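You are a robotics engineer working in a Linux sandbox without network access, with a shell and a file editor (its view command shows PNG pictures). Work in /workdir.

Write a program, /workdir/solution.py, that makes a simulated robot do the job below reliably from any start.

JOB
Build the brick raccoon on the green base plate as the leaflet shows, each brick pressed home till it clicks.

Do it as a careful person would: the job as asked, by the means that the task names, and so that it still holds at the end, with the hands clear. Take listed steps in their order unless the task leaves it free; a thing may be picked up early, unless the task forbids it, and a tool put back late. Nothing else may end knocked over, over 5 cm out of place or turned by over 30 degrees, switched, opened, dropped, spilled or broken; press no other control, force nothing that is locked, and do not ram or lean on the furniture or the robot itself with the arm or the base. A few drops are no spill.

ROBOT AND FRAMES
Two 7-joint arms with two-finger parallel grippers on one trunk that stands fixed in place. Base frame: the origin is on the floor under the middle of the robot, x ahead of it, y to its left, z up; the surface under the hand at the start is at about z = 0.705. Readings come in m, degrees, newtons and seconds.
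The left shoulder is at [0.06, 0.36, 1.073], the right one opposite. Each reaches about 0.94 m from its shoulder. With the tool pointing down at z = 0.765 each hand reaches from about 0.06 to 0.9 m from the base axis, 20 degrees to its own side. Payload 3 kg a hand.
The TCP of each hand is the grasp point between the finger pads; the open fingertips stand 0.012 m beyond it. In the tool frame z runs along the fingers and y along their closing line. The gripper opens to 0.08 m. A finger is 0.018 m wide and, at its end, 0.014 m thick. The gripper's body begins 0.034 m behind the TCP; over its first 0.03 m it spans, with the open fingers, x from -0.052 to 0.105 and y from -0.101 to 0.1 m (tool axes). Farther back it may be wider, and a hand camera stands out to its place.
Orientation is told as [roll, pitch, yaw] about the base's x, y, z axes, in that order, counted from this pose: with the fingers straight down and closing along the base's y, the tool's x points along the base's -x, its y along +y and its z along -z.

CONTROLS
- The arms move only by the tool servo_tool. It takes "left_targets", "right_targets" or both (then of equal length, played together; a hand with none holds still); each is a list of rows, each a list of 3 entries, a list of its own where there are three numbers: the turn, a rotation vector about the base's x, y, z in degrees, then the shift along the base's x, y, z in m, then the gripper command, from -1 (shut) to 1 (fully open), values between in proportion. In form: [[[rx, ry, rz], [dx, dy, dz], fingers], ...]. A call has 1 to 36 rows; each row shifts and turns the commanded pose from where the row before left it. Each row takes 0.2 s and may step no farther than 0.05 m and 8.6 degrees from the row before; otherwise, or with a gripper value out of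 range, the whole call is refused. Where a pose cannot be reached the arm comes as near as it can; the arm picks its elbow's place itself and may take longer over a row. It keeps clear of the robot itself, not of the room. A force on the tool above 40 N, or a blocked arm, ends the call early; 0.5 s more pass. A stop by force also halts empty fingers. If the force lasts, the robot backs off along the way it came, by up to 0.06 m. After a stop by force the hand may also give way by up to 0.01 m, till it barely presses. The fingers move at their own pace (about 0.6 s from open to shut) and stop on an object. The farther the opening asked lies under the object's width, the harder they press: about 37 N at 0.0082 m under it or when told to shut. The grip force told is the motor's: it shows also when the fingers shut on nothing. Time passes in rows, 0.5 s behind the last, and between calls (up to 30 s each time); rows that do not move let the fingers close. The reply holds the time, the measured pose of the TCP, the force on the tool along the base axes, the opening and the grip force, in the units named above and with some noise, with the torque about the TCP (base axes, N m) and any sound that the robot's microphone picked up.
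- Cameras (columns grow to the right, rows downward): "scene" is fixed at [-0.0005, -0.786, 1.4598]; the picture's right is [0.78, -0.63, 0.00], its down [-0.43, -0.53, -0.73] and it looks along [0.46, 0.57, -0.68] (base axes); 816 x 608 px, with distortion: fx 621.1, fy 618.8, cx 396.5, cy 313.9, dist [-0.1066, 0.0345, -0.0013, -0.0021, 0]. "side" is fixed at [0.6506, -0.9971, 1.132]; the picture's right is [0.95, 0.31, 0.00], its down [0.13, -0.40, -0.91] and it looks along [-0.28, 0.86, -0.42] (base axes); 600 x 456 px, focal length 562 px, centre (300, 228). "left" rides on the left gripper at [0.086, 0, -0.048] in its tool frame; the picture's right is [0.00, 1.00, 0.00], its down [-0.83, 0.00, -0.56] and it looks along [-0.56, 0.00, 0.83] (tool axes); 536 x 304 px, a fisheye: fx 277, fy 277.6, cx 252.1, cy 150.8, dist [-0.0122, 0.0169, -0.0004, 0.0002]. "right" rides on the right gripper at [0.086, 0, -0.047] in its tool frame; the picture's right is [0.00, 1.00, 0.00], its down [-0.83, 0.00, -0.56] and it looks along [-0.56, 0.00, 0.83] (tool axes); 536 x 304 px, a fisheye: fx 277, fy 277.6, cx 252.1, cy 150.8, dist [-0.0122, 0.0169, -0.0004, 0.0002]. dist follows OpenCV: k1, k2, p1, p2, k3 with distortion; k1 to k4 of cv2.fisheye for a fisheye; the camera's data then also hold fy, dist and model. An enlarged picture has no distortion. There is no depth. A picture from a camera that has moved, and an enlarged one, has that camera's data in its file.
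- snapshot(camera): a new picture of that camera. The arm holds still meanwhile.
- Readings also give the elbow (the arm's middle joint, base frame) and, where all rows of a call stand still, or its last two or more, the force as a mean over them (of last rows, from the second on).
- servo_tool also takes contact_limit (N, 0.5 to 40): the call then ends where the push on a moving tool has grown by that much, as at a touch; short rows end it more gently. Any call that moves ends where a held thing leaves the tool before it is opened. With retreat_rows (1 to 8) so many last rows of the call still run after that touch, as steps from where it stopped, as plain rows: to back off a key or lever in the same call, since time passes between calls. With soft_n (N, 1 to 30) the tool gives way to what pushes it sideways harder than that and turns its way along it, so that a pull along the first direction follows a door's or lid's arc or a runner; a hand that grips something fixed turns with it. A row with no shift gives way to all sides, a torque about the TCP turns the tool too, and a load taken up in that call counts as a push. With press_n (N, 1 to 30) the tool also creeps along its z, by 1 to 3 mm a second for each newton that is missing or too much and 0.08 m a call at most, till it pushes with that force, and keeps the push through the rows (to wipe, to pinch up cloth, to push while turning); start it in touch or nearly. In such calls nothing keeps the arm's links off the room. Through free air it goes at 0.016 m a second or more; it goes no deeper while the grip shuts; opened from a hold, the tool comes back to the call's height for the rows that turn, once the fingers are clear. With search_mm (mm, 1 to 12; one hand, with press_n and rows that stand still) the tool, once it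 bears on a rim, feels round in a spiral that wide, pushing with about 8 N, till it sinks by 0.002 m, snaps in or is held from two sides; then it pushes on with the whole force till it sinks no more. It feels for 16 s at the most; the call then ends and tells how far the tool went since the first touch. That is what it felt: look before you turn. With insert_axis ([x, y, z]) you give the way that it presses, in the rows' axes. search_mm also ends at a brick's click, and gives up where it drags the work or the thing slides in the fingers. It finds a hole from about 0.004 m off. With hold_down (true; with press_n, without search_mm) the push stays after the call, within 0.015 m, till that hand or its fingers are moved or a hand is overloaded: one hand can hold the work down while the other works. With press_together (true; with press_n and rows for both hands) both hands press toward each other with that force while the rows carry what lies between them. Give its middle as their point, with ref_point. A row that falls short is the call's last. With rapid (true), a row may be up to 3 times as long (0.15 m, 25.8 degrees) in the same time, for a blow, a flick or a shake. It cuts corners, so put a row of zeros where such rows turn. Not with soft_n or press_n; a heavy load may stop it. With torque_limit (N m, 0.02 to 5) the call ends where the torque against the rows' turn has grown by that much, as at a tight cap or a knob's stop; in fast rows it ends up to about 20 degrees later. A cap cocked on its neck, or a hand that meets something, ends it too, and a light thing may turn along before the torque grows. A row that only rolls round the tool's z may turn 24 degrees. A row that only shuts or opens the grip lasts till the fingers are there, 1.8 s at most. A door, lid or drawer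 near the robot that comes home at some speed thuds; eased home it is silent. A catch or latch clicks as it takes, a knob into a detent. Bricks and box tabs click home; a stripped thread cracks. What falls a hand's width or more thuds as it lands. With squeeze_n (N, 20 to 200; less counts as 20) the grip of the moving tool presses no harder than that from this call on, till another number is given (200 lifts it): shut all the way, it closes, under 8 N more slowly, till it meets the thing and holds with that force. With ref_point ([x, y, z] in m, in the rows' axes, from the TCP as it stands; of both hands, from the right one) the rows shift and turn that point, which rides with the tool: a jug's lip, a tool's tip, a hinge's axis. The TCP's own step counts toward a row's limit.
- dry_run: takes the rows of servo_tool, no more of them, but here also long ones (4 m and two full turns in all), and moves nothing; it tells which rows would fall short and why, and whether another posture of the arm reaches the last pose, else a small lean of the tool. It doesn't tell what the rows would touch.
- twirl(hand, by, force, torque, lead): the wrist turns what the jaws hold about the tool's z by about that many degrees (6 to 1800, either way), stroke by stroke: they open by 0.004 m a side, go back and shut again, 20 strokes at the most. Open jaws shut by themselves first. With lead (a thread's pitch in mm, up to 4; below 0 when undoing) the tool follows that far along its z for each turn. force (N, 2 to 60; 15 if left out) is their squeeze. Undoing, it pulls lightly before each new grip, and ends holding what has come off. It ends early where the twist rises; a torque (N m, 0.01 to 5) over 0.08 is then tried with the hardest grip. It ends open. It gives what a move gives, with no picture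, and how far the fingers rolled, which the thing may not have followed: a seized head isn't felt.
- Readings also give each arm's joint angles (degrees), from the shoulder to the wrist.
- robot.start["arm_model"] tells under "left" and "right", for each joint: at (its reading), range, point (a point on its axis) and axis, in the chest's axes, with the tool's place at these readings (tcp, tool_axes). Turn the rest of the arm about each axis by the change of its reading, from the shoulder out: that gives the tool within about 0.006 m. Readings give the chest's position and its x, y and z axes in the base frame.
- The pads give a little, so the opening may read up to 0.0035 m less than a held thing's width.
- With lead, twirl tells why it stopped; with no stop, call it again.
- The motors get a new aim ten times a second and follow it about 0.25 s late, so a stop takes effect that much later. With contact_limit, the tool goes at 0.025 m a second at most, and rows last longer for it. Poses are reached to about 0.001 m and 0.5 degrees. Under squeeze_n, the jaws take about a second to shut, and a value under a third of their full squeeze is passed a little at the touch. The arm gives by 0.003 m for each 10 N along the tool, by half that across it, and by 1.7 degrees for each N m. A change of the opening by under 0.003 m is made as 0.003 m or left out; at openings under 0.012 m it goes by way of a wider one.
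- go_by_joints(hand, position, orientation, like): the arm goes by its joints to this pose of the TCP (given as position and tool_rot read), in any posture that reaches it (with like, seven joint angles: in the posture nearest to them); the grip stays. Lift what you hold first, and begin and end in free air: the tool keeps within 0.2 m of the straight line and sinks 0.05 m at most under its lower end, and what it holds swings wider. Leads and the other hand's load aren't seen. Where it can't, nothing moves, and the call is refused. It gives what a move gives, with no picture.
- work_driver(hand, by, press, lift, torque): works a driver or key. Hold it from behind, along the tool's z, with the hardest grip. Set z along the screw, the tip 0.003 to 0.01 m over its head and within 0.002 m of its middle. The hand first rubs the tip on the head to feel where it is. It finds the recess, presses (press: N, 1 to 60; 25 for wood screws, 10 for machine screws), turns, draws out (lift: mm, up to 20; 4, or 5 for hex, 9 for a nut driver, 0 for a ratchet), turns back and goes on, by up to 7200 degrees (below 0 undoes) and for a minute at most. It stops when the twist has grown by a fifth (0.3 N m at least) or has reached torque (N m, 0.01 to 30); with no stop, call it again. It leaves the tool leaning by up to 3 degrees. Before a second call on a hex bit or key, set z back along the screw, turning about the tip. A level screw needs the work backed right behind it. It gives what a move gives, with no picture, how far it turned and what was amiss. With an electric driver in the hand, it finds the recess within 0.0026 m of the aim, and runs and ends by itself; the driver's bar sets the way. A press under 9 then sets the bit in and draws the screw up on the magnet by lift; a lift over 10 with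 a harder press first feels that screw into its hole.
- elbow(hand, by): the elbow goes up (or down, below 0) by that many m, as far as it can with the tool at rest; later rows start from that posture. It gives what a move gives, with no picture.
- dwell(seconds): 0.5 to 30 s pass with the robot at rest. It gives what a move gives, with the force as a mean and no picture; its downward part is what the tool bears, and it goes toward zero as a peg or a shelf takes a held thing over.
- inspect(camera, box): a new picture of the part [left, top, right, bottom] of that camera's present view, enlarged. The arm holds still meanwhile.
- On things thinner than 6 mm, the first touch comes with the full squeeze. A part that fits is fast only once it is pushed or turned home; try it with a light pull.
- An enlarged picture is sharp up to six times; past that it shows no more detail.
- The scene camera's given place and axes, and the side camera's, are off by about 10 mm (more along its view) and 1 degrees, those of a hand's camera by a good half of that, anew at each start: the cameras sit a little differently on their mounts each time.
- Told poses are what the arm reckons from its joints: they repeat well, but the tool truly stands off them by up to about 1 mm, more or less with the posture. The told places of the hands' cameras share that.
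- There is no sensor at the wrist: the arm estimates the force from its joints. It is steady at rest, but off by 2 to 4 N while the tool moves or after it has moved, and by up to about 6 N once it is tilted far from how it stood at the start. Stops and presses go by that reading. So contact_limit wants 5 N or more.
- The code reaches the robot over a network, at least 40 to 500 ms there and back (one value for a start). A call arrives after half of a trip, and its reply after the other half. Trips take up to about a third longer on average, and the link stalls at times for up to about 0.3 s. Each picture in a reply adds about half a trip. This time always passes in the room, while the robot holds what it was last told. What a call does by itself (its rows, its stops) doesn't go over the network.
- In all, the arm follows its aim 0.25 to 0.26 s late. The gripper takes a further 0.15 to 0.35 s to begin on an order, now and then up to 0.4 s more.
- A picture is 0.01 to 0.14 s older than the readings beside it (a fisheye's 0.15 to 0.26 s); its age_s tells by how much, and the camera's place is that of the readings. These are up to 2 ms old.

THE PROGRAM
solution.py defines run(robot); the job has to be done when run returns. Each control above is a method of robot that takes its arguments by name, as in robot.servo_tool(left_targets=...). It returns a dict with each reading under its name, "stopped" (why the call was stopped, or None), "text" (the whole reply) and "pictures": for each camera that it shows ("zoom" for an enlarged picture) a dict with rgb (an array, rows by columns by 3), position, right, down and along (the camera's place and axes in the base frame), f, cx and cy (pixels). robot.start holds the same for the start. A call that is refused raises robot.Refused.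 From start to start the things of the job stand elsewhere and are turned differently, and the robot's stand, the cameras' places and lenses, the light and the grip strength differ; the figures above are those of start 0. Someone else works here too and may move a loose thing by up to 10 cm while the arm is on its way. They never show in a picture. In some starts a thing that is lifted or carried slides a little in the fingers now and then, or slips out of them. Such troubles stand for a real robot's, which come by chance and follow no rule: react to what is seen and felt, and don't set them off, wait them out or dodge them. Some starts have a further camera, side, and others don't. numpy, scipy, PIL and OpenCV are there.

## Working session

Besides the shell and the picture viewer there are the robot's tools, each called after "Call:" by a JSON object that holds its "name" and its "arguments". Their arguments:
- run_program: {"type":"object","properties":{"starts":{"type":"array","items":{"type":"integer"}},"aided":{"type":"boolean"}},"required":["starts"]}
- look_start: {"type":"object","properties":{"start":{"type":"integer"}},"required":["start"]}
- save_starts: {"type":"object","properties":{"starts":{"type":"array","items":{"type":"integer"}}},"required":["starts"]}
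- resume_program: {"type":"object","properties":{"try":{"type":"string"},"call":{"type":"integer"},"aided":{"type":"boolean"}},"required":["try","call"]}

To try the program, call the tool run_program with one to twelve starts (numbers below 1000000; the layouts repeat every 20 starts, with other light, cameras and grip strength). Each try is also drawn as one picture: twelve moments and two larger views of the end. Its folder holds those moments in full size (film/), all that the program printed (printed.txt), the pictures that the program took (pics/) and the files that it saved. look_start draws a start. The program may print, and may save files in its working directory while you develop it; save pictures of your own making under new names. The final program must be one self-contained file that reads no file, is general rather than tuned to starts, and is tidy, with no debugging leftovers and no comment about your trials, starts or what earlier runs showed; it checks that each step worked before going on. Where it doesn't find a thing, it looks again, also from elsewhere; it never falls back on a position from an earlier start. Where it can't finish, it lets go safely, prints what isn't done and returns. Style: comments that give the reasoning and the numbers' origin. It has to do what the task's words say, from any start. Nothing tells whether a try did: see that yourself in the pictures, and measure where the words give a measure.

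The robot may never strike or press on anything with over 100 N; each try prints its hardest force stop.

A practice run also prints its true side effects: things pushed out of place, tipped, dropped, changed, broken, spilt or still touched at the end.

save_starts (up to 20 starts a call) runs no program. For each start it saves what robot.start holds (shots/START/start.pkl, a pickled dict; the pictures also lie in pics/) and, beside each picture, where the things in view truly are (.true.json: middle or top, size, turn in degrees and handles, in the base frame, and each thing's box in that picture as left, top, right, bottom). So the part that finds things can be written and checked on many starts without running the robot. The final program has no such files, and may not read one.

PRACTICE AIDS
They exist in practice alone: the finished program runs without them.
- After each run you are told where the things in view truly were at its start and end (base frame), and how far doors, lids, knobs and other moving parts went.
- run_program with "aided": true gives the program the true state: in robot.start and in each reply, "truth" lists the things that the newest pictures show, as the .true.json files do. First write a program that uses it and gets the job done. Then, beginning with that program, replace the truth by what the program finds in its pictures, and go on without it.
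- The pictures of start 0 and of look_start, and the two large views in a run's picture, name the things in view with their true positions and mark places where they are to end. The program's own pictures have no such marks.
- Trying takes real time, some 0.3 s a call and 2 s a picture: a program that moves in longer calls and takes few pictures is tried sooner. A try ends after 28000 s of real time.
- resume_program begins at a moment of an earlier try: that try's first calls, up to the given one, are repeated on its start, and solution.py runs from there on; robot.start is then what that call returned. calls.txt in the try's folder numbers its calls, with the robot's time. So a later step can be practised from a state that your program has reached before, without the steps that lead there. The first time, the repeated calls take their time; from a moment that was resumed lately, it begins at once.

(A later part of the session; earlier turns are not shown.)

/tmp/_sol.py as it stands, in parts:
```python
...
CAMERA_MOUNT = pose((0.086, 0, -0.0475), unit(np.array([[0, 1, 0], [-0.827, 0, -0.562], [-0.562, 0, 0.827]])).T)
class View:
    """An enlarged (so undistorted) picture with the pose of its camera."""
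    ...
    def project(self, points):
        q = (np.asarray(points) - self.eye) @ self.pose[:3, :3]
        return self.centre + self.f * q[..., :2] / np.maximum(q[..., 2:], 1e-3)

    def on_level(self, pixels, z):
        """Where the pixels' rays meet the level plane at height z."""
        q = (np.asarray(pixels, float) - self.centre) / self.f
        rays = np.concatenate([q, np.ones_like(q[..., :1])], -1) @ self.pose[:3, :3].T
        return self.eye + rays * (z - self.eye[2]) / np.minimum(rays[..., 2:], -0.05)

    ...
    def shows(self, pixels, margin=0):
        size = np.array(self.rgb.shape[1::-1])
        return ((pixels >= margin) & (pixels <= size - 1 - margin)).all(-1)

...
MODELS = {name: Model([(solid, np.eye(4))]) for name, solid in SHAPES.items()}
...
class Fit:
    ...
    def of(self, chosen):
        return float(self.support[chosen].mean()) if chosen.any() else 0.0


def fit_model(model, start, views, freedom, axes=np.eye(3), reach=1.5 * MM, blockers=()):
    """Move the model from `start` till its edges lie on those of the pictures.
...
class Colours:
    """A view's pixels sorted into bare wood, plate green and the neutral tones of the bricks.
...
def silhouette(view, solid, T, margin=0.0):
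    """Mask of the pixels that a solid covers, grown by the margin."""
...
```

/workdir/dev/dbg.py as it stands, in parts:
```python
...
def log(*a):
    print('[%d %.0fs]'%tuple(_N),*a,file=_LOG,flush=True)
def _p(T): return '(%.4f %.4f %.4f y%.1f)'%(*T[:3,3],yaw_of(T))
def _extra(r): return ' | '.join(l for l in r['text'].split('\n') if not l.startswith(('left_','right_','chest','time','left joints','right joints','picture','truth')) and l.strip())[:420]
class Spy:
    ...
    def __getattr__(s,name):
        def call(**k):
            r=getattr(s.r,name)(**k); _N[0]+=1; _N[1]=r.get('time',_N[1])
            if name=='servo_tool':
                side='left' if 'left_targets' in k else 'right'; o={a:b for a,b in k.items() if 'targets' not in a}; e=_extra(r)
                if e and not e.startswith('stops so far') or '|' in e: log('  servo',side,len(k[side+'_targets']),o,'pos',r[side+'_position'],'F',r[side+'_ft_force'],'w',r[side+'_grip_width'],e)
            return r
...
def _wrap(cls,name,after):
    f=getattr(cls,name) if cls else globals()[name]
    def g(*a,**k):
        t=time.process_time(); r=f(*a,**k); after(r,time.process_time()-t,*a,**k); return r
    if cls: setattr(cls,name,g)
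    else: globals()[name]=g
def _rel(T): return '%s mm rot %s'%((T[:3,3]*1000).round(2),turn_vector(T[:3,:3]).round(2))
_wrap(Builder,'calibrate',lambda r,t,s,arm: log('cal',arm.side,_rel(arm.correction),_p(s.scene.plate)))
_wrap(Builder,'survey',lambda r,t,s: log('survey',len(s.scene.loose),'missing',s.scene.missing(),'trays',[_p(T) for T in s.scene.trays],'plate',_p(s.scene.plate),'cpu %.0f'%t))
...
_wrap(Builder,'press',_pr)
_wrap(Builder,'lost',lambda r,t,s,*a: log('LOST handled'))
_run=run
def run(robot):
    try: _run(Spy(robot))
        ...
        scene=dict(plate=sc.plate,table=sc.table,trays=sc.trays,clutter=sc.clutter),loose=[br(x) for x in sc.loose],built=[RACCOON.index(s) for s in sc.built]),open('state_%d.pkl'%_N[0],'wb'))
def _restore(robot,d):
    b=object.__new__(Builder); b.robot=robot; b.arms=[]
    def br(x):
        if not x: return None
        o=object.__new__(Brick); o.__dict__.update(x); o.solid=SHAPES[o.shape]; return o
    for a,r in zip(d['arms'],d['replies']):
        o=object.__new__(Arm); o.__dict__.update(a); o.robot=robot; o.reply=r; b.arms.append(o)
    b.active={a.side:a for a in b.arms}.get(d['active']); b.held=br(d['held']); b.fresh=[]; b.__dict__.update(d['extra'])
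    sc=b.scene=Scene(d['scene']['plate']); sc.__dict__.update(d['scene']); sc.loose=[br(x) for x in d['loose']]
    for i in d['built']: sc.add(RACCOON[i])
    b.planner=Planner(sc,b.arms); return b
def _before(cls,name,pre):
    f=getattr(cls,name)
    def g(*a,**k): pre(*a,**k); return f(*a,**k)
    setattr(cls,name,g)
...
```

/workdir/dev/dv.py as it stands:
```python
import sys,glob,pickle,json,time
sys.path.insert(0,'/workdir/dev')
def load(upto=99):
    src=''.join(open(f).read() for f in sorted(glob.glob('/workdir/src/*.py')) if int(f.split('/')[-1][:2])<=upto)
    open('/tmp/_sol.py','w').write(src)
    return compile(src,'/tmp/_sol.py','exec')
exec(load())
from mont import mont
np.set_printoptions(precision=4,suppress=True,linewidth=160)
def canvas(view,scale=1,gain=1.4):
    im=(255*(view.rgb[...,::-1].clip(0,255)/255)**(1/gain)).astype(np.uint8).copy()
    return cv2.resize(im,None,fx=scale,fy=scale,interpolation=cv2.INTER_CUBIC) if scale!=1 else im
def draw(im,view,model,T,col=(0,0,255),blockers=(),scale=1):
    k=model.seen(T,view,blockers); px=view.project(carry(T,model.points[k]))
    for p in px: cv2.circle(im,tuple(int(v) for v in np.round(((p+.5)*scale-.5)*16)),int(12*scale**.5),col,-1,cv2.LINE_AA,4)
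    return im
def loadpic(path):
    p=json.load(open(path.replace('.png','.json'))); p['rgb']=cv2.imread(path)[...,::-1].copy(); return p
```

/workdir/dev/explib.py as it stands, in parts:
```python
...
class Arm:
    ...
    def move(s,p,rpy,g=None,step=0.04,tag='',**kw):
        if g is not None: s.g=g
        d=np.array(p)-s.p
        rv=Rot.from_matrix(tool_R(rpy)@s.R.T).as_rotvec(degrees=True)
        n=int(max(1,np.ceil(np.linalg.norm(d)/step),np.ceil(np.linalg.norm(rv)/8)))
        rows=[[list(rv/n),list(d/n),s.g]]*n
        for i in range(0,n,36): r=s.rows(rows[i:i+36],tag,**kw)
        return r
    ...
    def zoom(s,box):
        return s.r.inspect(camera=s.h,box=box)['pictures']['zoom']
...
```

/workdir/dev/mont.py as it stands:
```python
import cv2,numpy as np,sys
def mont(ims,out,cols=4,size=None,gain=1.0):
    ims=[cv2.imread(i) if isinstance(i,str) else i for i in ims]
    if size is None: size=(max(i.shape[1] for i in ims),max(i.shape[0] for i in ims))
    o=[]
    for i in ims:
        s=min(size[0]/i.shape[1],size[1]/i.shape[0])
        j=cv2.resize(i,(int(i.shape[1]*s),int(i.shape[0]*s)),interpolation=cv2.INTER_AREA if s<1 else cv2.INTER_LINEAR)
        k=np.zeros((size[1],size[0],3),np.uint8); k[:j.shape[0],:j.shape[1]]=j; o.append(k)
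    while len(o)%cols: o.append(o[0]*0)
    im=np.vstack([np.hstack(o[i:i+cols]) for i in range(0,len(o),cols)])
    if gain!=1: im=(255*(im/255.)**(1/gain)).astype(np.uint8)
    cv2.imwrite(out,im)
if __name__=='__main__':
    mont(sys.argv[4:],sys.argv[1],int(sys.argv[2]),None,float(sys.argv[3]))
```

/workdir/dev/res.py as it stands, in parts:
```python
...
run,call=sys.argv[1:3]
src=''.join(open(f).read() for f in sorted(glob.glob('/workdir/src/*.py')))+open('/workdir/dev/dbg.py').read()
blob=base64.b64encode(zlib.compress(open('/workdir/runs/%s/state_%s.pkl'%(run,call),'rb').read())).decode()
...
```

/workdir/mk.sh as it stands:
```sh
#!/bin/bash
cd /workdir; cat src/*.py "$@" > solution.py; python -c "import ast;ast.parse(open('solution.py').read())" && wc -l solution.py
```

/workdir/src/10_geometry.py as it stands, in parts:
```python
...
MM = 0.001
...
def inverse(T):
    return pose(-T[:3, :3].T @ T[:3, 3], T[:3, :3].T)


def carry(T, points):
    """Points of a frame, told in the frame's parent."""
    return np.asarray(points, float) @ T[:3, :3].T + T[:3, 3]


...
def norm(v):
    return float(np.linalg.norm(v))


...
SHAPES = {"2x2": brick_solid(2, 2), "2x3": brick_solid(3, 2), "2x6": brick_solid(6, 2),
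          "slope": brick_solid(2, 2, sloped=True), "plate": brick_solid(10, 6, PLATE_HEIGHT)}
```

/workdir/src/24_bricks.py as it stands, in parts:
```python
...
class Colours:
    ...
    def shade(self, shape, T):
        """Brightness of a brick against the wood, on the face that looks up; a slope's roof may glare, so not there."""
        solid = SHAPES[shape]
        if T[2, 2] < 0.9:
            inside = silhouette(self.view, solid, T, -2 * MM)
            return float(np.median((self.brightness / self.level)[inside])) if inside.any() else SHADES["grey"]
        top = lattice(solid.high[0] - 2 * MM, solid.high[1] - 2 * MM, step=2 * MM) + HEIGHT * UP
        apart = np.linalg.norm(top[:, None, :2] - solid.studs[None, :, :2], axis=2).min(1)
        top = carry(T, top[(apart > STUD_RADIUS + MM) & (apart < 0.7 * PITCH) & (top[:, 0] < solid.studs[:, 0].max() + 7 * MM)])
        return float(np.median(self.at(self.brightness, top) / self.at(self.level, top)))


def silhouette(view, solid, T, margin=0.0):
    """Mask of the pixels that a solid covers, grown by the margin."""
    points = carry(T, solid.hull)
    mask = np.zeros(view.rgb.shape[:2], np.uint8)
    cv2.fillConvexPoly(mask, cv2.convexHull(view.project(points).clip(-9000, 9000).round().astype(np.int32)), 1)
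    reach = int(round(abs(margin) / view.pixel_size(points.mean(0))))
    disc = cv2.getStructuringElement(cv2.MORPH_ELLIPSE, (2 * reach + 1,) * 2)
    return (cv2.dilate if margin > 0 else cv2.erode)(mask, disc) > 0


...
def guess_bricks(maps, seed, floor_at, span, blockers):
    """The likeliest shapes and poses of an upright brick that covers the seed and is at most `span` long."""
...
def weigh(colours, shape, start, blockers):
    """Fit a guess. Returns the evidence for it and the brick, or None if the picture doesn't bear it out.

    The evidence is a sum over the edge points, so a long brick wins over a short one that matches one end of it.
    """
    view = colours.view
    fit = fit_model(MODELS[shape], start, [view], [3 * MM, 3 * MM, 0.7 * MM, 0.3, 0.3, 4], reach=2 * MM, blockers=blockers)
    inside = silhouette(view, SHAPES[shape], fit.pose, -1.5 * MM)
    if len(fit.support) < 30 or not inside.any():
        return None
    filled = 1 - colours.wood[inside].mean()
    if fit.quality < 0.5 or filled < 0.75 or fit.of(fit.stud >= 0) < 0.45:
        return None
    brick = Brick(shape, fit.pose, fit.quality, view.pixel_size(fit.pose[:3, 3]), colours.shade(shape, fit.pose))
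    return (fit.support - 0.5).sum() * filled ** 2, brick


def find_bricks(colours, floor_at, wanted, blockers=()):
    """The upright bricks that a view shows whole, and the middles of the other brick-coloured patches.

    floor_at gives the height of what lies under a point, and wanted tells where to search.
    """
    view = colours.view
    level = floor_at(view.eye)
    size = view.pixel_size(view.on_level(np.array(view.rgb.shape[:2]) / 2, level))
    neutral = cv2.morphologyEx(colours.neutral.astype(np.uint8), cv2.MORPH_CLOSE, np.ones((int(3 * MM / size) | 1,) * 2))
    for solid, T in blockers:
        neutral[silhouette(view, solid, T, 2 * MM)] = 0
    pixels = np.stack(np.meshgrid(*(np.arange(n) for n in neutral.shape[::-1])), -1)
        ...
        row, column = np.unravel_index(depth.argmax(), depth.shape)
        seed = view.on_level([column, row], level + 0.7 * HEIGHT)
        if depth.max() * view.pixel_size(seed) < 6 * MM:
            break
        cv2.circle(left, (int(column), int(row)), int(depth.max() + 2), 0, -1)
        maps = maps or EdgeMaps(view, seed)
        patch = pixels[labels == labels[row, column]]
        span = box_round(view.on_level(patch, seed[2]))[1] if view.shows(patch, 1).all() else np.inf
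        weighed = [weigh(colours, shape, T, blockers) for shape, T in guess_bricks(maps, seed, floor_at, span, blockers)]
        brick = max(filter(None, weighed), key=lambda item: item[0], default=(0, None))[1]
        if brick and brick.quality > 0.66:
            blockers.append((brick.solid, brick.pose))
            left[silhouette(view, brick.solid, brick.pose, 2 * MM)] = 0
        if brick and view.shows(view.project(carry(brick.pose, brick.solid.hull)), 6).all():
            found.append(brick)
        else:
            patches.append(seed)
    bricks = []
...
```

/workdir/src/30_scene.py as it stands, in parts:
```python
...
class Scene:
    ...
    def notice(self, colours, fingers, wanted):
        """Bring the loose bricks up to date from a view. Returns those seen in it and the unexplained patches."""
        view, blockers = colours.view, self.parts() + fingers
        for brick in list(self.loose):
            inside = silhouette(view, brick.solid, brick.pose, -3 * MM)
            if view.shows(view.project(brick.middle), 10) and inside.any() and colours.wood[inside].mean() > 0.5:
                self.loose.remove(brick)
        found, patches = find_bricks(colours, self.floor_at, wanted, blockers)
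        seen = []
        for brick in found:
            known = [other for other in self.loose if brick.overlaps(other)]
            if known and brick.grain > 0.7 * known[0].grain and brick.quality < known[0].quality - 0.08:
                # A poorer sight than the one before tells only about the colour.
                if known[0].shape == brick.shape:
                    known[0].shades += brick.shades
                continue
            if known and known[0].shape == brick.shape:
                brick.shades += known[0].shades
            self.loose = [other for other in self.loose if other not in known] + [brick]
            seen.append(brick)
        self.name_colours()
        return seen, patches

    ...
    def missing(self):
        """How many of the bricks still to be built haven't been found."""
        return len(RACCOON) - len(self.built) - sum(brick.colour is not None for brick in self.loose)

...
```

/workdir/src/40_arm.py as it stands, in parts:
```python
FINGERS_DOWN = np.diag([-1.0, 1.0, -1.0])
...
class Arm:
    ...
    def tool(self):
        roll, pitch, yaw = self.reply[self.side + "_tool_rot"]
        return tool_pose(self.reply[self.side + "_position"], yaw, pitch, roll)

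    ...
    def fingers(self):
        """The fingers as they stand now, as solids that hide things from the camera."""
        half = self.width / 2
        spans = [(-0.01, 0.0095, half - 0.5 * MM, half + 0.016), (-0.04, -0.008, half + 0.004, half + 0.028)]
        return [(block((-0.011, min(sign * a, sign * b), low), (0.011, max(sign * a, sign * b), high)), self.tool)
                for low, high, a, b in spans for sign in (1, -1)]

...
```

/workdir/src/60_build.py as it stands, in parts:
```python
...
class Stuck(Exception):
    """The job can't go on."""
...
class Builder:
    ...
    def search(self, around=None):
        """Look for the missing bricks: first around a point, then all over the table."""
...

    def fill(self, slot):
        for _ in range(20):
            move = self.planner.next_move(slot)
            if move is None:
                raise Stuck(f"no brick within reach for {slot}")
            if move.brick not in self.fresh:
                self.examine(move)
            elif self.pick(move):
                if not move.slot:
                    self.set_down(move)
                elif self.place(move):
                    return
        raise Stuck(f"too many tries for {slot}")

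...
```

```bash
cd /workdir && grep -n "missing [1-9]" runs/019_start5/log.txt | tail -8 | cut -c1-220; grep "notice" runs/019_start5/log.txt | tail -8 | cut -c1-200; ls runs/019_start2/pics | grep png | tail -4;  python dev/mont.py view/a.png 2 1.2 $(ls runs/019_start2/pics/*zoom.png | tail -2)
```

```text
3:[36 77s]   notice [('grey', '2x2', 0.68, 0.71), ('white', '2x6', 0.67, 1.3), ('grey', '2x2', 0.65, 0.77), ('grey', '2x6', 0.61, 0.68), ('grey', '2x2', 0.57, 0.77)] patches 4 missing 15 cpu 13.6
4:[36 77s]   notice [('black', 'slope', 0.72, 0.23), ('grey', 'slope', 0.7, 0.81), ('white', '2x6', 0.68, 1.27), ('grey', '2x6', 0.67, 0.73), ('black', 'slope', 0.67, 0.21), ('white', '2x2', 0.6, 1.21)] patches 2 missing
5:[36 77s]   notice [('black', 'slope', 0.79, 0.23), ('grey', '2x2', 0.71, 0.72), ('black', '2x2', 0.7, 0.21), ('grey', 'slope', 0.69, 0.78), ('white', '2x2', 0.66, 1.17), ('black', 'slope', 0.66, 0.22)] patches 8 missin
6:[36 77s]   notice [('black', '2x3', 0.9, 0.2), ('black', '2x2', 0.89, 0.21), ('grey', '2x2', 0.85, 0.69), ('grey', '2x6', 0.83, 0.64), ('grey', '2x2', 0.77, 0.8), ('black', '2x2', 0.77, 0.22), ('grey', '2x2', 0.77, 0.6
7:[36 77s]   notice [('black', '2x3', 0.9, 0.2), ('black', '2x3', 0.88, 0.21), ('black', 'slope', 0.84, 0.2), ('black', '2x2', 0.83, 0.19), ('black', '2x2', 0.81, 0.19), ('grey', 'slope', 0.75, 0.73)] patches 2 missing 1
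166:[286 570s]   notice [('black', 'slope', 0.78, 0.29), ('grey', '2x6', 0.75, 0.98), (None, '2x3', 0.72, 1.31)] patches 0 missing 1 cpu 3.0
[165 334s]   notice [('grey', '2x2', 0.8, 0.75), ('black', '2x2', 0.76, 0.24)] patches 0 missing 0 cpu 1.3
[182 363s]   notice [('grey', '2x2', 0.85, 0.83)] patches 0 missing 0 cpu 0.9
[202 400s]   notice [('grey', '2x2', 0.79, 0.8), ('white', '2x6', 0.76, 1.29)] patches 2 missing 0 cpu 4.1
[204 408s]   notice [('grey', '2x2', 0.75, 0.93), ('black', '2x2', 0.72, 0.18)] patches 0 missing 0 cpu 2.6
[223 445s]   notice [('white', '2x2', 0.81, 1.25)] patches 4 missing 0 cpu 5.2
[242 483s]   notice [('grey', 'slope', 0.75, 0.91), ('black', 'slope', 0.73, 0.21), ('black', 'slope', 0.68, 0.23)] patches 0 missing 0 cpu 1.7
[268 531s]   notice [('grey', 'slope', 0.75, 0.77)] patches 0 missing 0 cpu 1.0
[286 570s]   notice [('black', 'slope', 0.78, 0.29), ('grey', '2x6', 0.75, 0.98), (None, '2x3', 0.72, 1.31)] patches 0 missing 1 cpu 3.0
361_zoom.png
363_zoom.png
366_zoom.png
368_zoom.png
```

View /workdir/view/a.png

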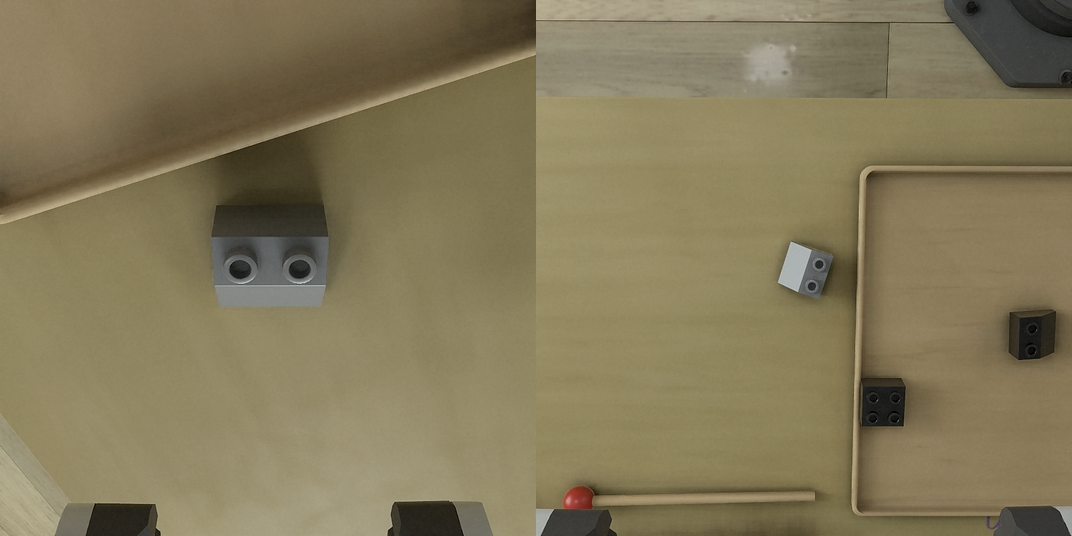

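```bash
cd /workdir && cat > dev/rp.py <<'E'
# replay helpers: state(run,call) -> builder ; pic(run,call,arm) -> view taken by that call
from dv import *
import os,re
_cwd=os.getcwd(); os.makedirs('/tmp/rp',exist_ok=True); os.chdir('/tmp/rp')
_d=open('/workdir/dev/dbg.py').read(); exec(_d[_d.index('def _restore'):_d.index('def _before')]); exec(_d[_d.index('def _p(T)'):_d.index('def _extra')]); exec(_d[_d.index('def _rel'):_d.index("_wrap(Builder,'calibrate'")])
os.chdir(_cwd)
def state(run,call):
    ns=sorted(int(re.findall(r'(\d+)\.pkl',f)[0]) for f in glob.glob('/workdir/runs/%s/state_*.pkl'%run)); n=max([k for k in ns if k<=call] or ns[:1])
    return _restore(None,pickle.load(open('/workdir/runs/%s/state_%d.pkl'%(run,n),'rb')))
def picfile(run,call):
    calls=[int(l.split()[0]) for l in open('/workdir/runs/%s/calls.txt'%run) if 'inspect' in l]
    fs=sorted(glob.glob('/workdir/runs/%s/pics/*zoom.png'%run),key=lambda f:int(f.split('/')[-1].split('_')[0]))
    return fs[calls.index(call)-len(calls)]
def pic(run,call,arm,width=0.041):
    v=View(loadpic(picfile(run,call)),arm.correction); T=v.told@inverse(CAMERA_MOUNT)
    e=Rotation.from_matrix(T[:3,:3]@FINGERS_DOWN).as_euler('xyz',degrees=True)
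    arm.reply=dict(arm.reply); arm.reply[arm.side+'_position']=T[:3,3]; arm.reply[arm.side+'_tool_rot']=e; arm.reply[arm.side+'_grip_width']=width
    return v
E
cat > dev/t11.py <<'E'
from rp import *
import dv
ims=[]
for run,call,a in (('019_start2',245,1),('019_start5',286,0)):
    b=state(run,call); arm=b.arms[a]; v=pic(run,call,arm); c=Colours(v); im=canvas(v); m=im.copy(); m[c.wood]=(0,120,255); m[c.neutral]=(255,0,0)
    for br in b.scene.loose:
        if v.shows(v.project(br.middle),-100):
            fit=fit_model(MODELS[br.shape],br.pose,[v],[3*MM,3*MM,.7*MM,.3,.3,4],reach=2*MM,blockers=arm.fingers())
            ins=silhouette(v,br.solid,fit.pose,-1.5*MM)
            print(br.colour,br.shape,fit.quality,len(fit.support),1-c.wood[ins].mean(),fit.of(fit.stud>=0)); draw(im,v,MODELS[br.shape],fit.pose)
    ims+=[im,m]
mont(ims,'/workdir/view/a.png',2)
E
cd dev && python t11.py
```

```text
grey slope 0.8172110000617995 111 0.7306733167082294 0.9820669699176331
black 2x2 0.0 0 nan 0.0
grey 2x6 0.7454817813347188 252 0.9655665900516067 0.7998743432897639
white 2x6 0.7482628118739182 177 0.9665071770334929 0.8547393844197937
black slope 0.7879667301040766 112 0.8642355008787346 0.7674804011162645
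black slope 0.7398680190281626 48 0.8648419522829115 0.6254690578629317/workdir/dev/t11.py:10: RuntimeWarning: Mean of empty slice.
  print(br.colour,br.shape,fit.quality,len(fit.support),1-c.wood[ins].mean(),fit.of(fit.stud>=0)); draw(im,v,MODELS[br.shape],fit.pose)
numpy/_core/_methods.py:144: RuntimeWarning: invalid value encountered in scalar divide
  ret = ret.dtype.type(ret / rcount)
```

View /workdir/view/a.png

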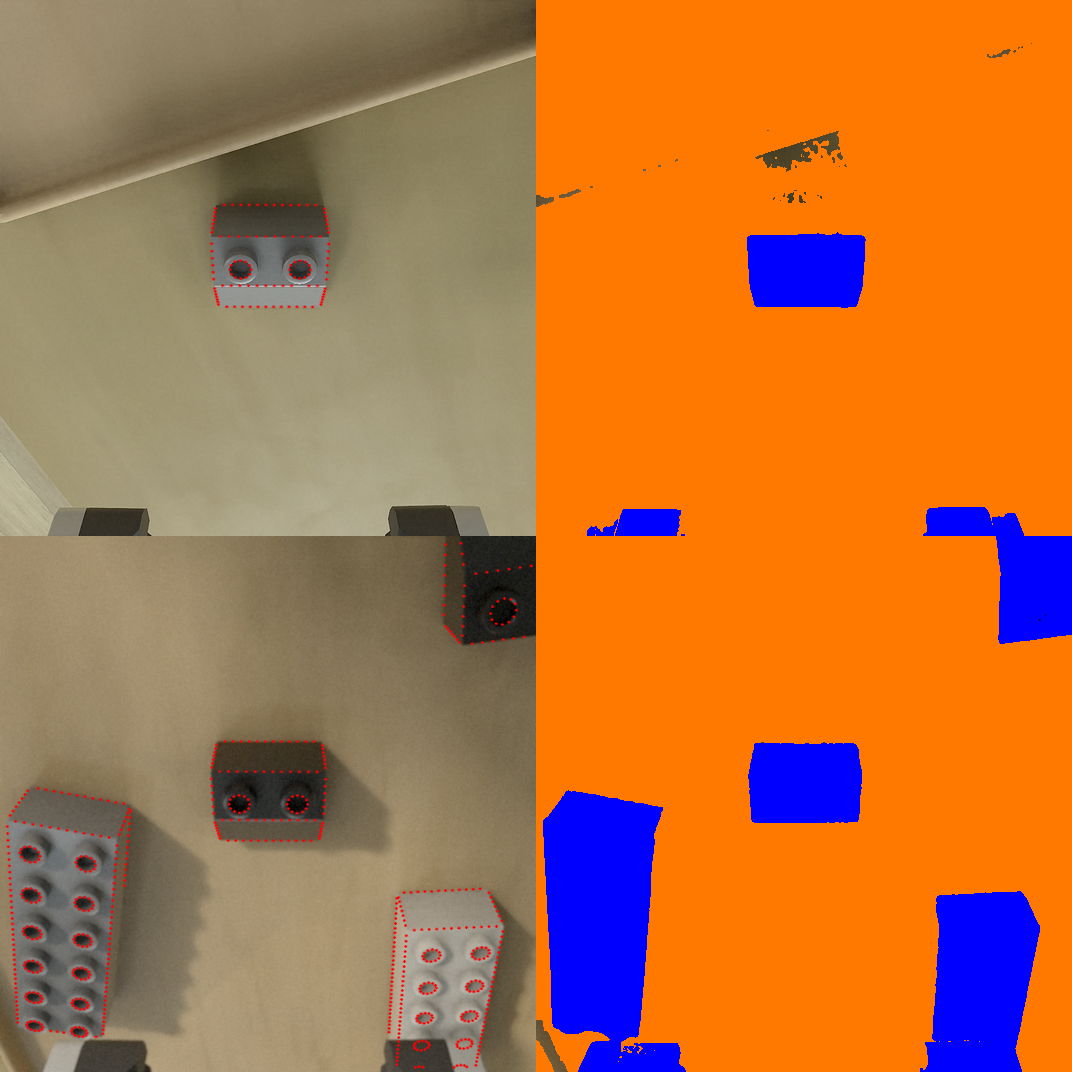

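```bash
cd /workdir && python - <<'E'
s=open('src/24_bricks.py').read()
s=s.replace('''def silhouette(view, solid, T, margin=0.0):
    """Mask of the pixels that a solid covers, grown by the margin."""
    points = carry(T, solid.hull)
''','''def silhouette(view, solid, T, margin=0.0, upper=False):
    """Mask of the pixels that a solid covers, grown by the margin; with `upper`, less its sides.

    The sides are lit by the table, so they can have the very colour of the wood.
    """
    points = carry(T, solid.hull)
    points = points[points[:, 2] > points[:, 2].min() + 5 * MM] if upper else points
''')
s=s.replace("inside = silhouette(self.view, solid, T, -2 * MM)","inside = silhouette(self.view, solid, T, -2 * MM, upper=True)")
s=s.replace("inside = silhouette(view, SHAPES[shape], fit.pose, -1.5 * MM)","inside = silhouette(view, SHAPES[shape], fit.pose, -1.5 * MM, upper=True)")
s=s.replace("def find_bricks(colours, floor_at, wanted, blockers=()):","def find_bricks(colours, floor_at, wanted, blockers, known):")
s=s.replace("floor_at gives the height of what lies under a point, and wanted tells where to search.","floor_at gives the height of what lies under a point, wanted tells where to search, and the known bricks\n    are tried first where they were.")
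s=s.replace('''        weighed = [weigh(colours, shape, T, blockers) for shape, T in guess_bricks(maps, seed, floor_at, span, blockers)]
''','''        guesses = [(other.shape, other.pose) for other in known if silhouette(view, other.solid, other.pose)[row, column]]
        weighed = [weigh(colours, *guess, blockers) for guess in guesses + guess_bricks(maps, seed, floor_at, span, blockers)]
''')
open('src/24_bricks.py','w').write(s)
s=open('src/30_scene.py').read()
s=s.replace("inside = silhouette(view, brick.solid, brick.pose, -3 * MM)","inside = silhouette(view, brick.solid, brick.pose, -3 * MM, upper=True)")
s=s.replace("find_bricks(colours, self.floor_at, wanted, blockers)","find_bricks(colours, self.floor_at, wanted, blockers, self.loose)")
open('src/30_scene.py','w').write(s)
s=open('src/60_build.py').read()
s=s.replace('''            if move is None:
                raise Stuck(f"no brick within reach for {slot}")
            if move.brick''','''            if move is None:
                searches += 1
                if searches > 2:
                    raise Stuck(f"no brick within reach for {slot}")
                self.search()
            elif move.brick''').replace('''    def fill(self, slot):
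''','''    def fill(self, slot):
        searches = 0
''')
open('src/60_build.py','w').write(s)
s=open('dev/dbg.py').read()
s=s.replace("if e and not e.startswith('stops so far') or '|' in e:","if e and e!='heard: click' and not e.startswith('stops so far') or '|' in e:")
s=s.replace("_wrap(Builder,'lost',lambda r,t,s,*a: log('LOST handled'))","_wrap(Builder,'lost',lambda r,t,s,*a: log('LOST handled'))\n_wrap(Builder,'search',lambda r,t,s,*a: log('SEARCH done, missing',s.scene.missing()))\n_wrap(Builder,'find_building',lambda r,t,s,*a: log('FOUND building',_p(s.scene.plate)))")
open('dev/dbg.py','w').write(s)
E
cat > dev/t11.py <<'E'
from rp import *
for run,call,a in (('019_start2',245,1),('019_start5',286,0)):
    b=state(run,call); arm=b.arms[a]; v=pic(run,call,arm); c=Colours(v); p=v.on_level([268,268],.72)
    seen,pat=b.scene.notice(c,arm.fingers(),lambda q:np.linalg.norm(q-p,axis=-1)<.075)
    print([(x.colour,x.shape,round(x.quality,2)) for x in seen],len(pat),b.scene.missing())
E
cd dev && python t11.py; cd ..; ./mk.sh dev/dbg.py
```

```text
[('grey', 'slope', 0.82)] 0 0
[('black', 'slope', 0.79), ('grey', '2x6', 0.75)] 1 0
1636 solution.py
```

Call:
{"name": "run_program", "arguments": {"starts": [0,1,2,3,4,5], "aided": true}}

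```text
start 0: the program ran to its end; ended at 1030 s after 566 calls; force stops 0; side effects: none; picture: runs/020_start0/film.png
truly, at the start (base frame, m): green base plate middle [0.493, -0.032, 0.71], turned -173.0 degrees; black two-by-three brick middle [0.528, -0.317, 0.722], turned -102.0 degrees; black two-by-three brick middle [0.343, -0.54, 0.717], turned -131.0 degrees; grey two-by-two brick middle [0.479, 0.221, 0.722], turned 87.0 degrees; grey two-by-six brick middle [0.344, -0.103, 0.717], turned -93.0 degrees; black two-by-two brick middle [0.401, 0.326, 0.722], turned 68.0 degrees; grey two-by-two brick middle [0.538, 0.461, 0.717], turned 53.0 degrees; white two-by-two brick middle [0.534, -0.559, 0.717], turned 149.0 degrees; grey two-by-two brick middle [0.528, -0.422, 0.722], turned -105.0 degrees; grey two-by-two brick middle [0.414, -0.14, 0.717], turned 142.0 degrees; grey two-by-two sloped brick middle [0.457, 0.409, 0.717], turned -2.0 degrees; white two-by-two brick middle [0.439, 0.476, 0.717], turned -57.0 degrees; grey two-by-two sloped brick middle [0.466, -0.433, 0.722], turned -163.0 degrees; black two-by-two sloped brick middle [0.444, -0.351, 0.722], turned 61.0 degrees; white two-by-six brick middle [0.542, 0.191, 0.722], turned -89.0 degrees; black two-by-two brick middle [0.542, -0.374, 0.722], turned 90.0 degrees
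truly, at the end (base frame, m): green base plate middle [0.507, -0.03, 0.71], turned -173.0 degrees; black two-by-three brick middle [0.49, -0.024, 0.723], turned -83.0 degrees; black two-by-three brick middle [0.554, -0.016, 0.723], turned -83.0 degrees; grey two-by-two brick middle [0.444, -0.039, 0.762], turned -173.0 degrees; grey two-by-six brick middle [0.523, -0.028, 0.742], turned 7.0 degrees; black two-by-two brick middle [0.491, -0.033, 0.819], turned -83.0 degrees; grey two-by-two brick middle [0.523, -0.029, 0.819], turned -173.0 degrees; white two-by-two brick middle [0.523, -0.028, 0.761], turned -83.0 degrees; grey two-by-two brick middle [0.491, -0.032, 0.761], turned 7.0 degrees; grey two-by-two brick middle [0.444, -0.038, 0.723], turned -83.0 degrees; grey two-by-two sloped brick middle [0.491, -0.032, 0.781], turned -173.0 degrees; white two-by-two brick middle [0.523, -0.028, 0.781], turned 97.0 degrees; grey two-by-two sloped brick middle [0.555, -0.024, 0.781], turned 7.0 degrees; black two-by-two sloped brick middle [0.444, -0.039, 0.781], turned -173.0 degrees; white two-by-six brick middle [0.523, -0.029, 0.8], turned 7.0 degrees; black two-by-two brick middle [0.444, -0.038, 0.742], turned 7.0 degrees

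start 1: the program ran to its end; ended at 837 s after 497 calls; force stops 0; side effects: none; picture: runs/020_start1/film.png
truly, at the start (base frame, m): green base plate middle [0.648, 0.028, 0.71], turned -74.0 degrees; black two-by-three brick middle [0.64, -0.253, 0.722], turned -91.0 degrees; black two-by-three brick middle [0.5, -0.054, 0.717], turned 29.0 degrees; grey two-by-two brick middle [0.579, 0.271, 0.722], turned 87.0 degrees; grey two-by-six brick middle [0.487, -0.248, 0.722], turned -90.0 degrees; black two-by-two brick middle [0.632, 0.474, 0.717], turned -161.0 degrees; grey two-by-two brick middle [0.655, 0.396, 0.722], turned 97.0 degrees; white two-by-two brick middle [0.649, -0.406, 0.722], turned -102.0 degrees; grey two-by-two brick middle [0.431, -0.167, 0.717], turned -85.0 degrees; grey two-by-two brick middle [0.585, -0.167, 0.722], turned 164.0 degrees; grey two-by-two sloped brick middle [0.566, 0.41, 0.722], turned -148.0 degrees; white two-by-two brick middle [0.577, 0.21, 0.722], turned 89.0 degrees; grey two-by-two sloped brick middle [0.625, -0.102, 0.717], turned -10.0 degrees; black two-by-two sloped brick middle [0.573, -0.309, 0.722], turned 94.0 degrees; white two-by-six brick middle [0.642, 0.241, 0.722], turned -89.0 degrees; black two-by-two brick middle [0.464, -0.516, 0.717], turned -119.0 degrees
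truly, at the end (base frame, m): green base plate middle [0.663, 0.029, 0.71], turned -73.0 degrees; black two-by-three brick middle [0.666, 0.046, 0.723], turned -163.0 degrees; black two-by-three brick middle [0.684, -0.015, 0.723], turned 17.0 degrees; grey two-by-two brick middle [0.658, 0.044, 0.762], turned 17.0 degrees; grey two-by-six brick middle [0.668, 0.014, 0.838], turned -73.0 degrees; black two-by-two brick middle [0.645, 0.09, 0.742], turned -163.0 degrees; grey two-by-two brick middle [0.645, 0.09, 0.762], turned 107.0 degrees; white two-by-two brick middle [0.668, 0.014, 0.781], turned -73.0 degrees; grey two-by-two brick middle [0.677, -0.017, 0.762], turned 16.0 degrees; grey two-by-two brick middle [0.668, 0.014, 0.819], turned -164.0 degrees; grey two-by-two sloped brick middle [0.677, -0.017, 0.781], turned -74.0 degrees; white two-by-two brick middle [0.668, 0.014, 0.761], turned -73.0 degrees; grey two-by-two sloped brick middle [0.659, 0.044, 0.781], turned 107.0 degrees; black two-by-two sloped brick middle [0.677, -0.017, 0.858], turned 107.0 degrees; white two-by-six brick middle [0.668, 0.014, 0.8], turned -74.0 degrees; black two-by-two brick middle [0.677, -0.017, 0.819], turned -73.0 degrees

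start 2: the program ran to its end; ended at 739 s after 436 calls; force stops 0; side effects: coon is still touched; picture: runs/020_start2/film.png
truly, at the start (base frame, m): green base plate middle [0.581, -0.023, 0.71], turned -100.0 degrees; black two-by-three brick middle [0.582, -0.302, 0.722], turned -177.0 degrees; black two-by-three brick middle [0.475, -0.088, 0.717], turned 176.0 degrees; grey two-by-two brick middle [0.529, 0.271, 0.722], turned 87.0 degrees; grey two-by-six brick middle [0.461, -0.214, 0.722], turned 89.0 degrees; black two-by-two brick middle [0.433, 0.484, 0.717], turned 154.0 degrees; grey two-by-two brick middle [0.413, 0.069, 0.717], turned 54.0 degrees; white two-by-two brick middle [0.455, -0.314, 0.722], turned 27.0 degrees; grey two-by-two brick middle [0.605, -0.192, 0.722], turned 39.0 degrees; grey two-by-two brick middle [0.388, -0.037, 0.717], turned 89.0 degrees; grey two-by-two sloped brick middle [0.579, 0.409, 0.722], turned -22.0 degrees; white two-by-two brick middle [0.527, 0.21, 0.722], turned 89.0 degrees; grey two-by-two sloped brick middle [0.476, -0.478, 0.717], turned -108.0 degrees; black two-by-two sloped brick middle [0.523, -0.309, 0.722], turned 94.0 degrees; white two-by-six brick middle [0.592, 0.241, 0.722], turned -89.0 degrees; black two-by-two brick middle [0.576, -0.42, 0.722], turned 0.0 degrees
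truly, at the end (base frame, m): green base plate middle [0.436, 0.499, 0.913], turned 0.0 degrees; black two-by-three brick middle [0.452, 0.491, 0.926], turned -90.0 degrees; black two-by-three brick middle [0.388, 0.491, 0.926], turned 90.0 degrees; grey two-by-two brick middle [0.419, 0.501, 1.022], turned -180.0 degrees; grey two-by-six brick middle [0.42, 0.499, 0.945], turned -180.0 degrees; black two-by-two brick middle [0.387, 0.501, 1.022], turned 90.0 degrees; grey two-by-two brick middle [0.5, 0.5, 0.965], turned -180.0 degrees; white two-by-two brick middle [0.42, 0.5, 0.984], turned 90.0 degrees; grey two-by-two brick middle [0.388, 0.5, 0.964], turned -180.0 degrees; grey two-by-two brick middle [0.452, 0.5, 0.965], turned -180.0 degrees; grey two-by-two sloped brick middle [0.452, 0.5, 0.984], turned 0.0 degrees; white two-by-two brick middle [0.42, 0.5, 0.964], turned 90.0 degrees; grey two-by-two sloped brick middle [0.388, 0.5, 0.983], turned -180.0 degrees; black two-by-two sloped brick middle [0.523, -0.309, 0.722], turned 94.0 degrees; white two-by-six brick middle [0.42, 0.5, 1.003], turned 0.0 degrees; black two-by-two brick middle [0.451, 0.501, 1.022], turned 90.0 degrees
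Not done: the plate was not found again

start 3: the program ran to its end; ended at 776 s after 446 calls; force stops 1, the hardest at 40 N; side effects: coon is still touched; picture: runs/020_start3/film.png
truly, at the start (base frame, m): green base plate middle [0.691, -0.015, 0.71], turned -140.0 degrees; black two-by-three brick middle [0.66, -0.249, 0.722], turned 86.0 degrees; black two-by-three brick middle [0.536, -0.382, 0.722], turned 31.0 degrees; grey two-by-two brick middle [0.629, 0.271, 0.722], turned 87.0 degrees; grey two-by-six brick middle [0.541, -0.216, 0.722], turned 88.0 degrees; black two-by-two brick middle [0.713, 0.402, 0.722], turned -49.0 degrees; grey two-by-two brick middle [0.559, 0.405, 0.722], turned 12.0 degrees; white two-by-two brick middle [0.603, -0.4, 0.722], turned 83.0 degrees; grey two-by-two brick middle [0.593, -0.196, 0.722], turned -34.0 degrees; grey two-by-two brick middle [0.557, -0.001, 0.717], turned 51.0 degrees; grey two-by-two sloped brick middle [0.654, 0.504, 0.717], turned -163.0 degrees; white two-by-two brick middle [0.527, 0.064, 0.717], turned 20.0 degrees; grey two-by-two sloped brick middle [0.656, -0.189, 0.722], turned -50.0 degrees; black two-by-two sloped brick middle [0.602, -0.312, 0.722], turned 93.0 degrees; white two-by-six brick middle [0.692, 0.241, 0.722], turned -89.0 degrees; black two-by-two brick middle [0.664, -0.388, 0.722], turned -110.0 degrees
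truly, at the end (base frame, m): green base plate middle [0.699, -0.012, 0.71], turned -141.0 degrees; black two-by-three brick middle [0.732, 0.024, 0.723], turned 129.0 degrees; black two-by-three brick middle [0.682, -0.016, 0.723], turned 129.0 degrees; grey two-by-two brick middle [0.737, 0.018, 0.762], turned 39.0 degrees; grey two-by-six brick middle [0.712, -0.002, 0.742], turned 39.0 degrees; black two-by-two brick middle [0.713, 0.402, 0.722], turned -49.0 degrees; grey two-by-two brick middle [0.65, -0.053, 0.762], turned -51.0 degrees; white two-by-two brick middle [0.712, -0.002, 0.781], turned 39.0 degrees; grey two-by-two brick middle [0.687, -0.022, 0.762], turned -51.0 degrees; grey two-by-two brick middle [0.649, -0.053, 0.723], turned 39.0 degrees; grey two-by-two sloped brick middle [0.737, 0.018, 0.781], turned 39.0 degrees; white two-by-two brick middle [0.712, -0.002, 0.762], turned -141.0 degrees; grey two-by-two sloped brick middle [0.687, -0.023, 0.781], turned -141.0 degrees; black two-by-two sloped brick middle [0.602, -0.312, 0.722], turned 93.0 degrees; white two-by-six brick middle [0.712, -0.002, 0.8], turned -141.0 degrees; black two-by-two brick middle [0.649, -0.053, 0.742], turned -141.0 degrees
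Not done: could not seat step 7: black 2x2 at stud -3

start 4: the program ran to its end; ended at 870 s after 485 calls; force stops 0; side effects: none; picture: runs/020_start4/film.png
truly, at the start (base frame, m): green base plate middle [0.664, -0.033, 0.71], turned -90.0 degrees; black two-by-three brick middle [0.69, -0.253, 0.722], turned -91.0 degrees; black two-by-three brick middle [0.562, -0.356, 0.722], turned -55.0 degrees; grey two-by-two brick middle [0.643, 0.257, 0.722], turned 87.0 degrees; grey two-by-six brick middle [0.561, -0.214, 0.722], turned 89.0 degrees; black two-by-two brick middle [0.498, 0.471, 0.717], turned -79.0 degrees; grey two-by-two brick middle [0.713, 0.488, 0.717], turned 9.0 degrees; white two-by-two brick middle [0.489, -0.452, 0.717], turned 32.0 degrees; grey two-by-two brick middle [0.685, -0.178, 0.722], turned 106.0 degrees; grey two-by-two brick middle [0.714, -0.399, 0.722], turned 54.0 degrees; grey two-by-two sloped brick middle [0.482, 0.229, 0.717], turned 24.0 degrees; white two-by-two brick middle [0.552, -0.065, 0.717], turned 67.0 degrees; grey two-by-two sloped brick middle [0.639, -0.51, 0.717], turned -28.0 degrees; black two-by-two sloped brick middle [0.621, -0.32, 0.722], turned -99.0 degrees; white two-by-six brick middle [0.706, 0.227, 0.722], turned -89.0 degrees; black two-by-two brick middle [0.692, -0.324, 0.722], turned 90.0 degrees
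truly, at the end (base frame, m): green base plate middle [0.667, -0.031, 0.71], turned -90.0 degrees; black two-by-three brick middle [0.659, -0.047, 0.723], turned 0.0 degrees; black two-by-three brick middle [0.659, 0.017, 0.723], turned 180.0 degrees; grey two-by-two brick middle [0.667, 0.017, 0.761], turned 0.0 degrees; grey two-by-six brick middle [0.667, -0.015, 0.742], turned 90.0 degrees; black two-by-two brick middle [0.668, 0.017, 0.819], turned 180.0 degrees; grey two-by-two brick middle [0.667, -0.095, 0.762], turned -90.0 degrees; white two-by-two brick middle [0.667, -0.015, 0.781], turned 0.0 degrees; grey two-by-two brick middle [0.667, -0.095, 0.723], turned 90.0 degrees; grey two-by-two brick middle [0.667, -0.047, 0.761], turned 90.0 degrees; grey two-by-two sloped brick middle [0.667, 0.017, 0.781], turned 90.0 degrees; white two-by-two brick middle [0.667, -0.015, 0.761], turned 0.0 degrees; grey two-by-two sloped brick middle [0.667, -0.047, 0.781], turned -90.0 degrees; black two-by-two sloped brick middle [0.667, -0.095, 0.781], turned -90.0 degrees; white two-by-six brick middle [0.667, -0.015, 0.8], turned -90.0 degrees; black two-by-two brick middle [0.667, -0.047, 0.819], turned 180.0 degrees

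start 5: the program ran to its end; ended at 1019 s after 539 calls; force stops 1, the hardest at 40 N; side effects: none; picture: runs/020_start5/film.png
truly, at the start (base frame, m): green base plate middle [0.543, -0.053, 0.71], turned -156.0 degrees; black two-by-three brick middle [0.54, -0.303, 0.722], turned -91.0 degrees; black two-by-three brick middle [0.414, -0.369, 0.722], turned 91.0 degrees; grey two-by-two brick middle [0.479, 0.221, 0.722], turned 87.0 degrees; grey two-by-six brick middle [0.375, -0.011, 0.717], turned 120.0 degrees; black two-by-two brick middle [0.454, 0.471, 0.717], turned -123.0 degrees; grey two-by-two brick middle [0.393, 0.443, 0.717], turned -52.0 degrees; white two-by-two brick middle [0.433, -0.553, 0.717], turned 10.0 degrees; grey two-by-two brick middle [0.472, -0.231, 0.722], turned -87.0 degrees; grey two-by-two brick middle [0.397, -0.141, 0.717], turned 149.0 degrees; grey two-by-two sloped brick middle [0.47, 0.343, 0.722], turned 135.0 degrees; white two-by-two brick middle [0.558, 0.273, 0.722], turned -103.0 degrees; grey two-by-two sloped brick middle [0.536, -0.461, 0.722], turned 48.0 degrees; black two-by-two sloped brick middle [0.473, -0.359, 0.722], turned 94.0 degrees; white two-by-six brick middle [0.542, 0.191, 0.722], turned -89.0 degrees; black two-by-two brick middle [0.502, -0.167, 0.717], turned 50.0 degrees
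truly, at the end (base frame, m): green base plate middle [0.556, -0.054, 0.71], turned -157.0 degrees; black two-by-three brick middle [0.597, -0.027, 0.723], turned -67.0 degrees; black two-by-three brick middle [0.538, -0.053, 0.723], turned 113.0 degrees; grey two-by-two brick middle [0.497, -0.079, 0.762], turned 23.0 degrees; grey two-by-six brick middle [0.571, -0.047, 0.742], turned 23.0 degrees; black two-by-two brick middle [0.6, -0.035, 0.819], turned 23.0 degrees; grey two-by-two brick middle [0.571, -0.047, 0.819], turned 113.0 degrees; white two-by-two brick middle [0.571, -0.047, 0.762], turned 23.0 degrees; grey two-by-two brick middle [0.6, -0.035, 0.762], turned -157.0 degrees; grey two-by-two brick middle [0.497, -0.079, 0.723], turned 23.0 degrees; grey two-by-two sloped brick middle [0.6, -0.035, 0.781], turned 23.0 degrees; white two-by-two brick middle [0.571, -0.047, 0.781], turned 23.0 degrees; grey two-by-two sloped brick middle [0.542, -0.06, 0.781], turned -157.0 degrees; black two-by-two sloped brick middle [0.542, -0.06, 0.858], turned 23.0 degrees; white two-by-six brick middle [0.571, -0.047, 0.8], turned 23.0 degrees; black two-by-two brick middle [0.542, -0.06, 0.819], turned 23.0 degrees
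```

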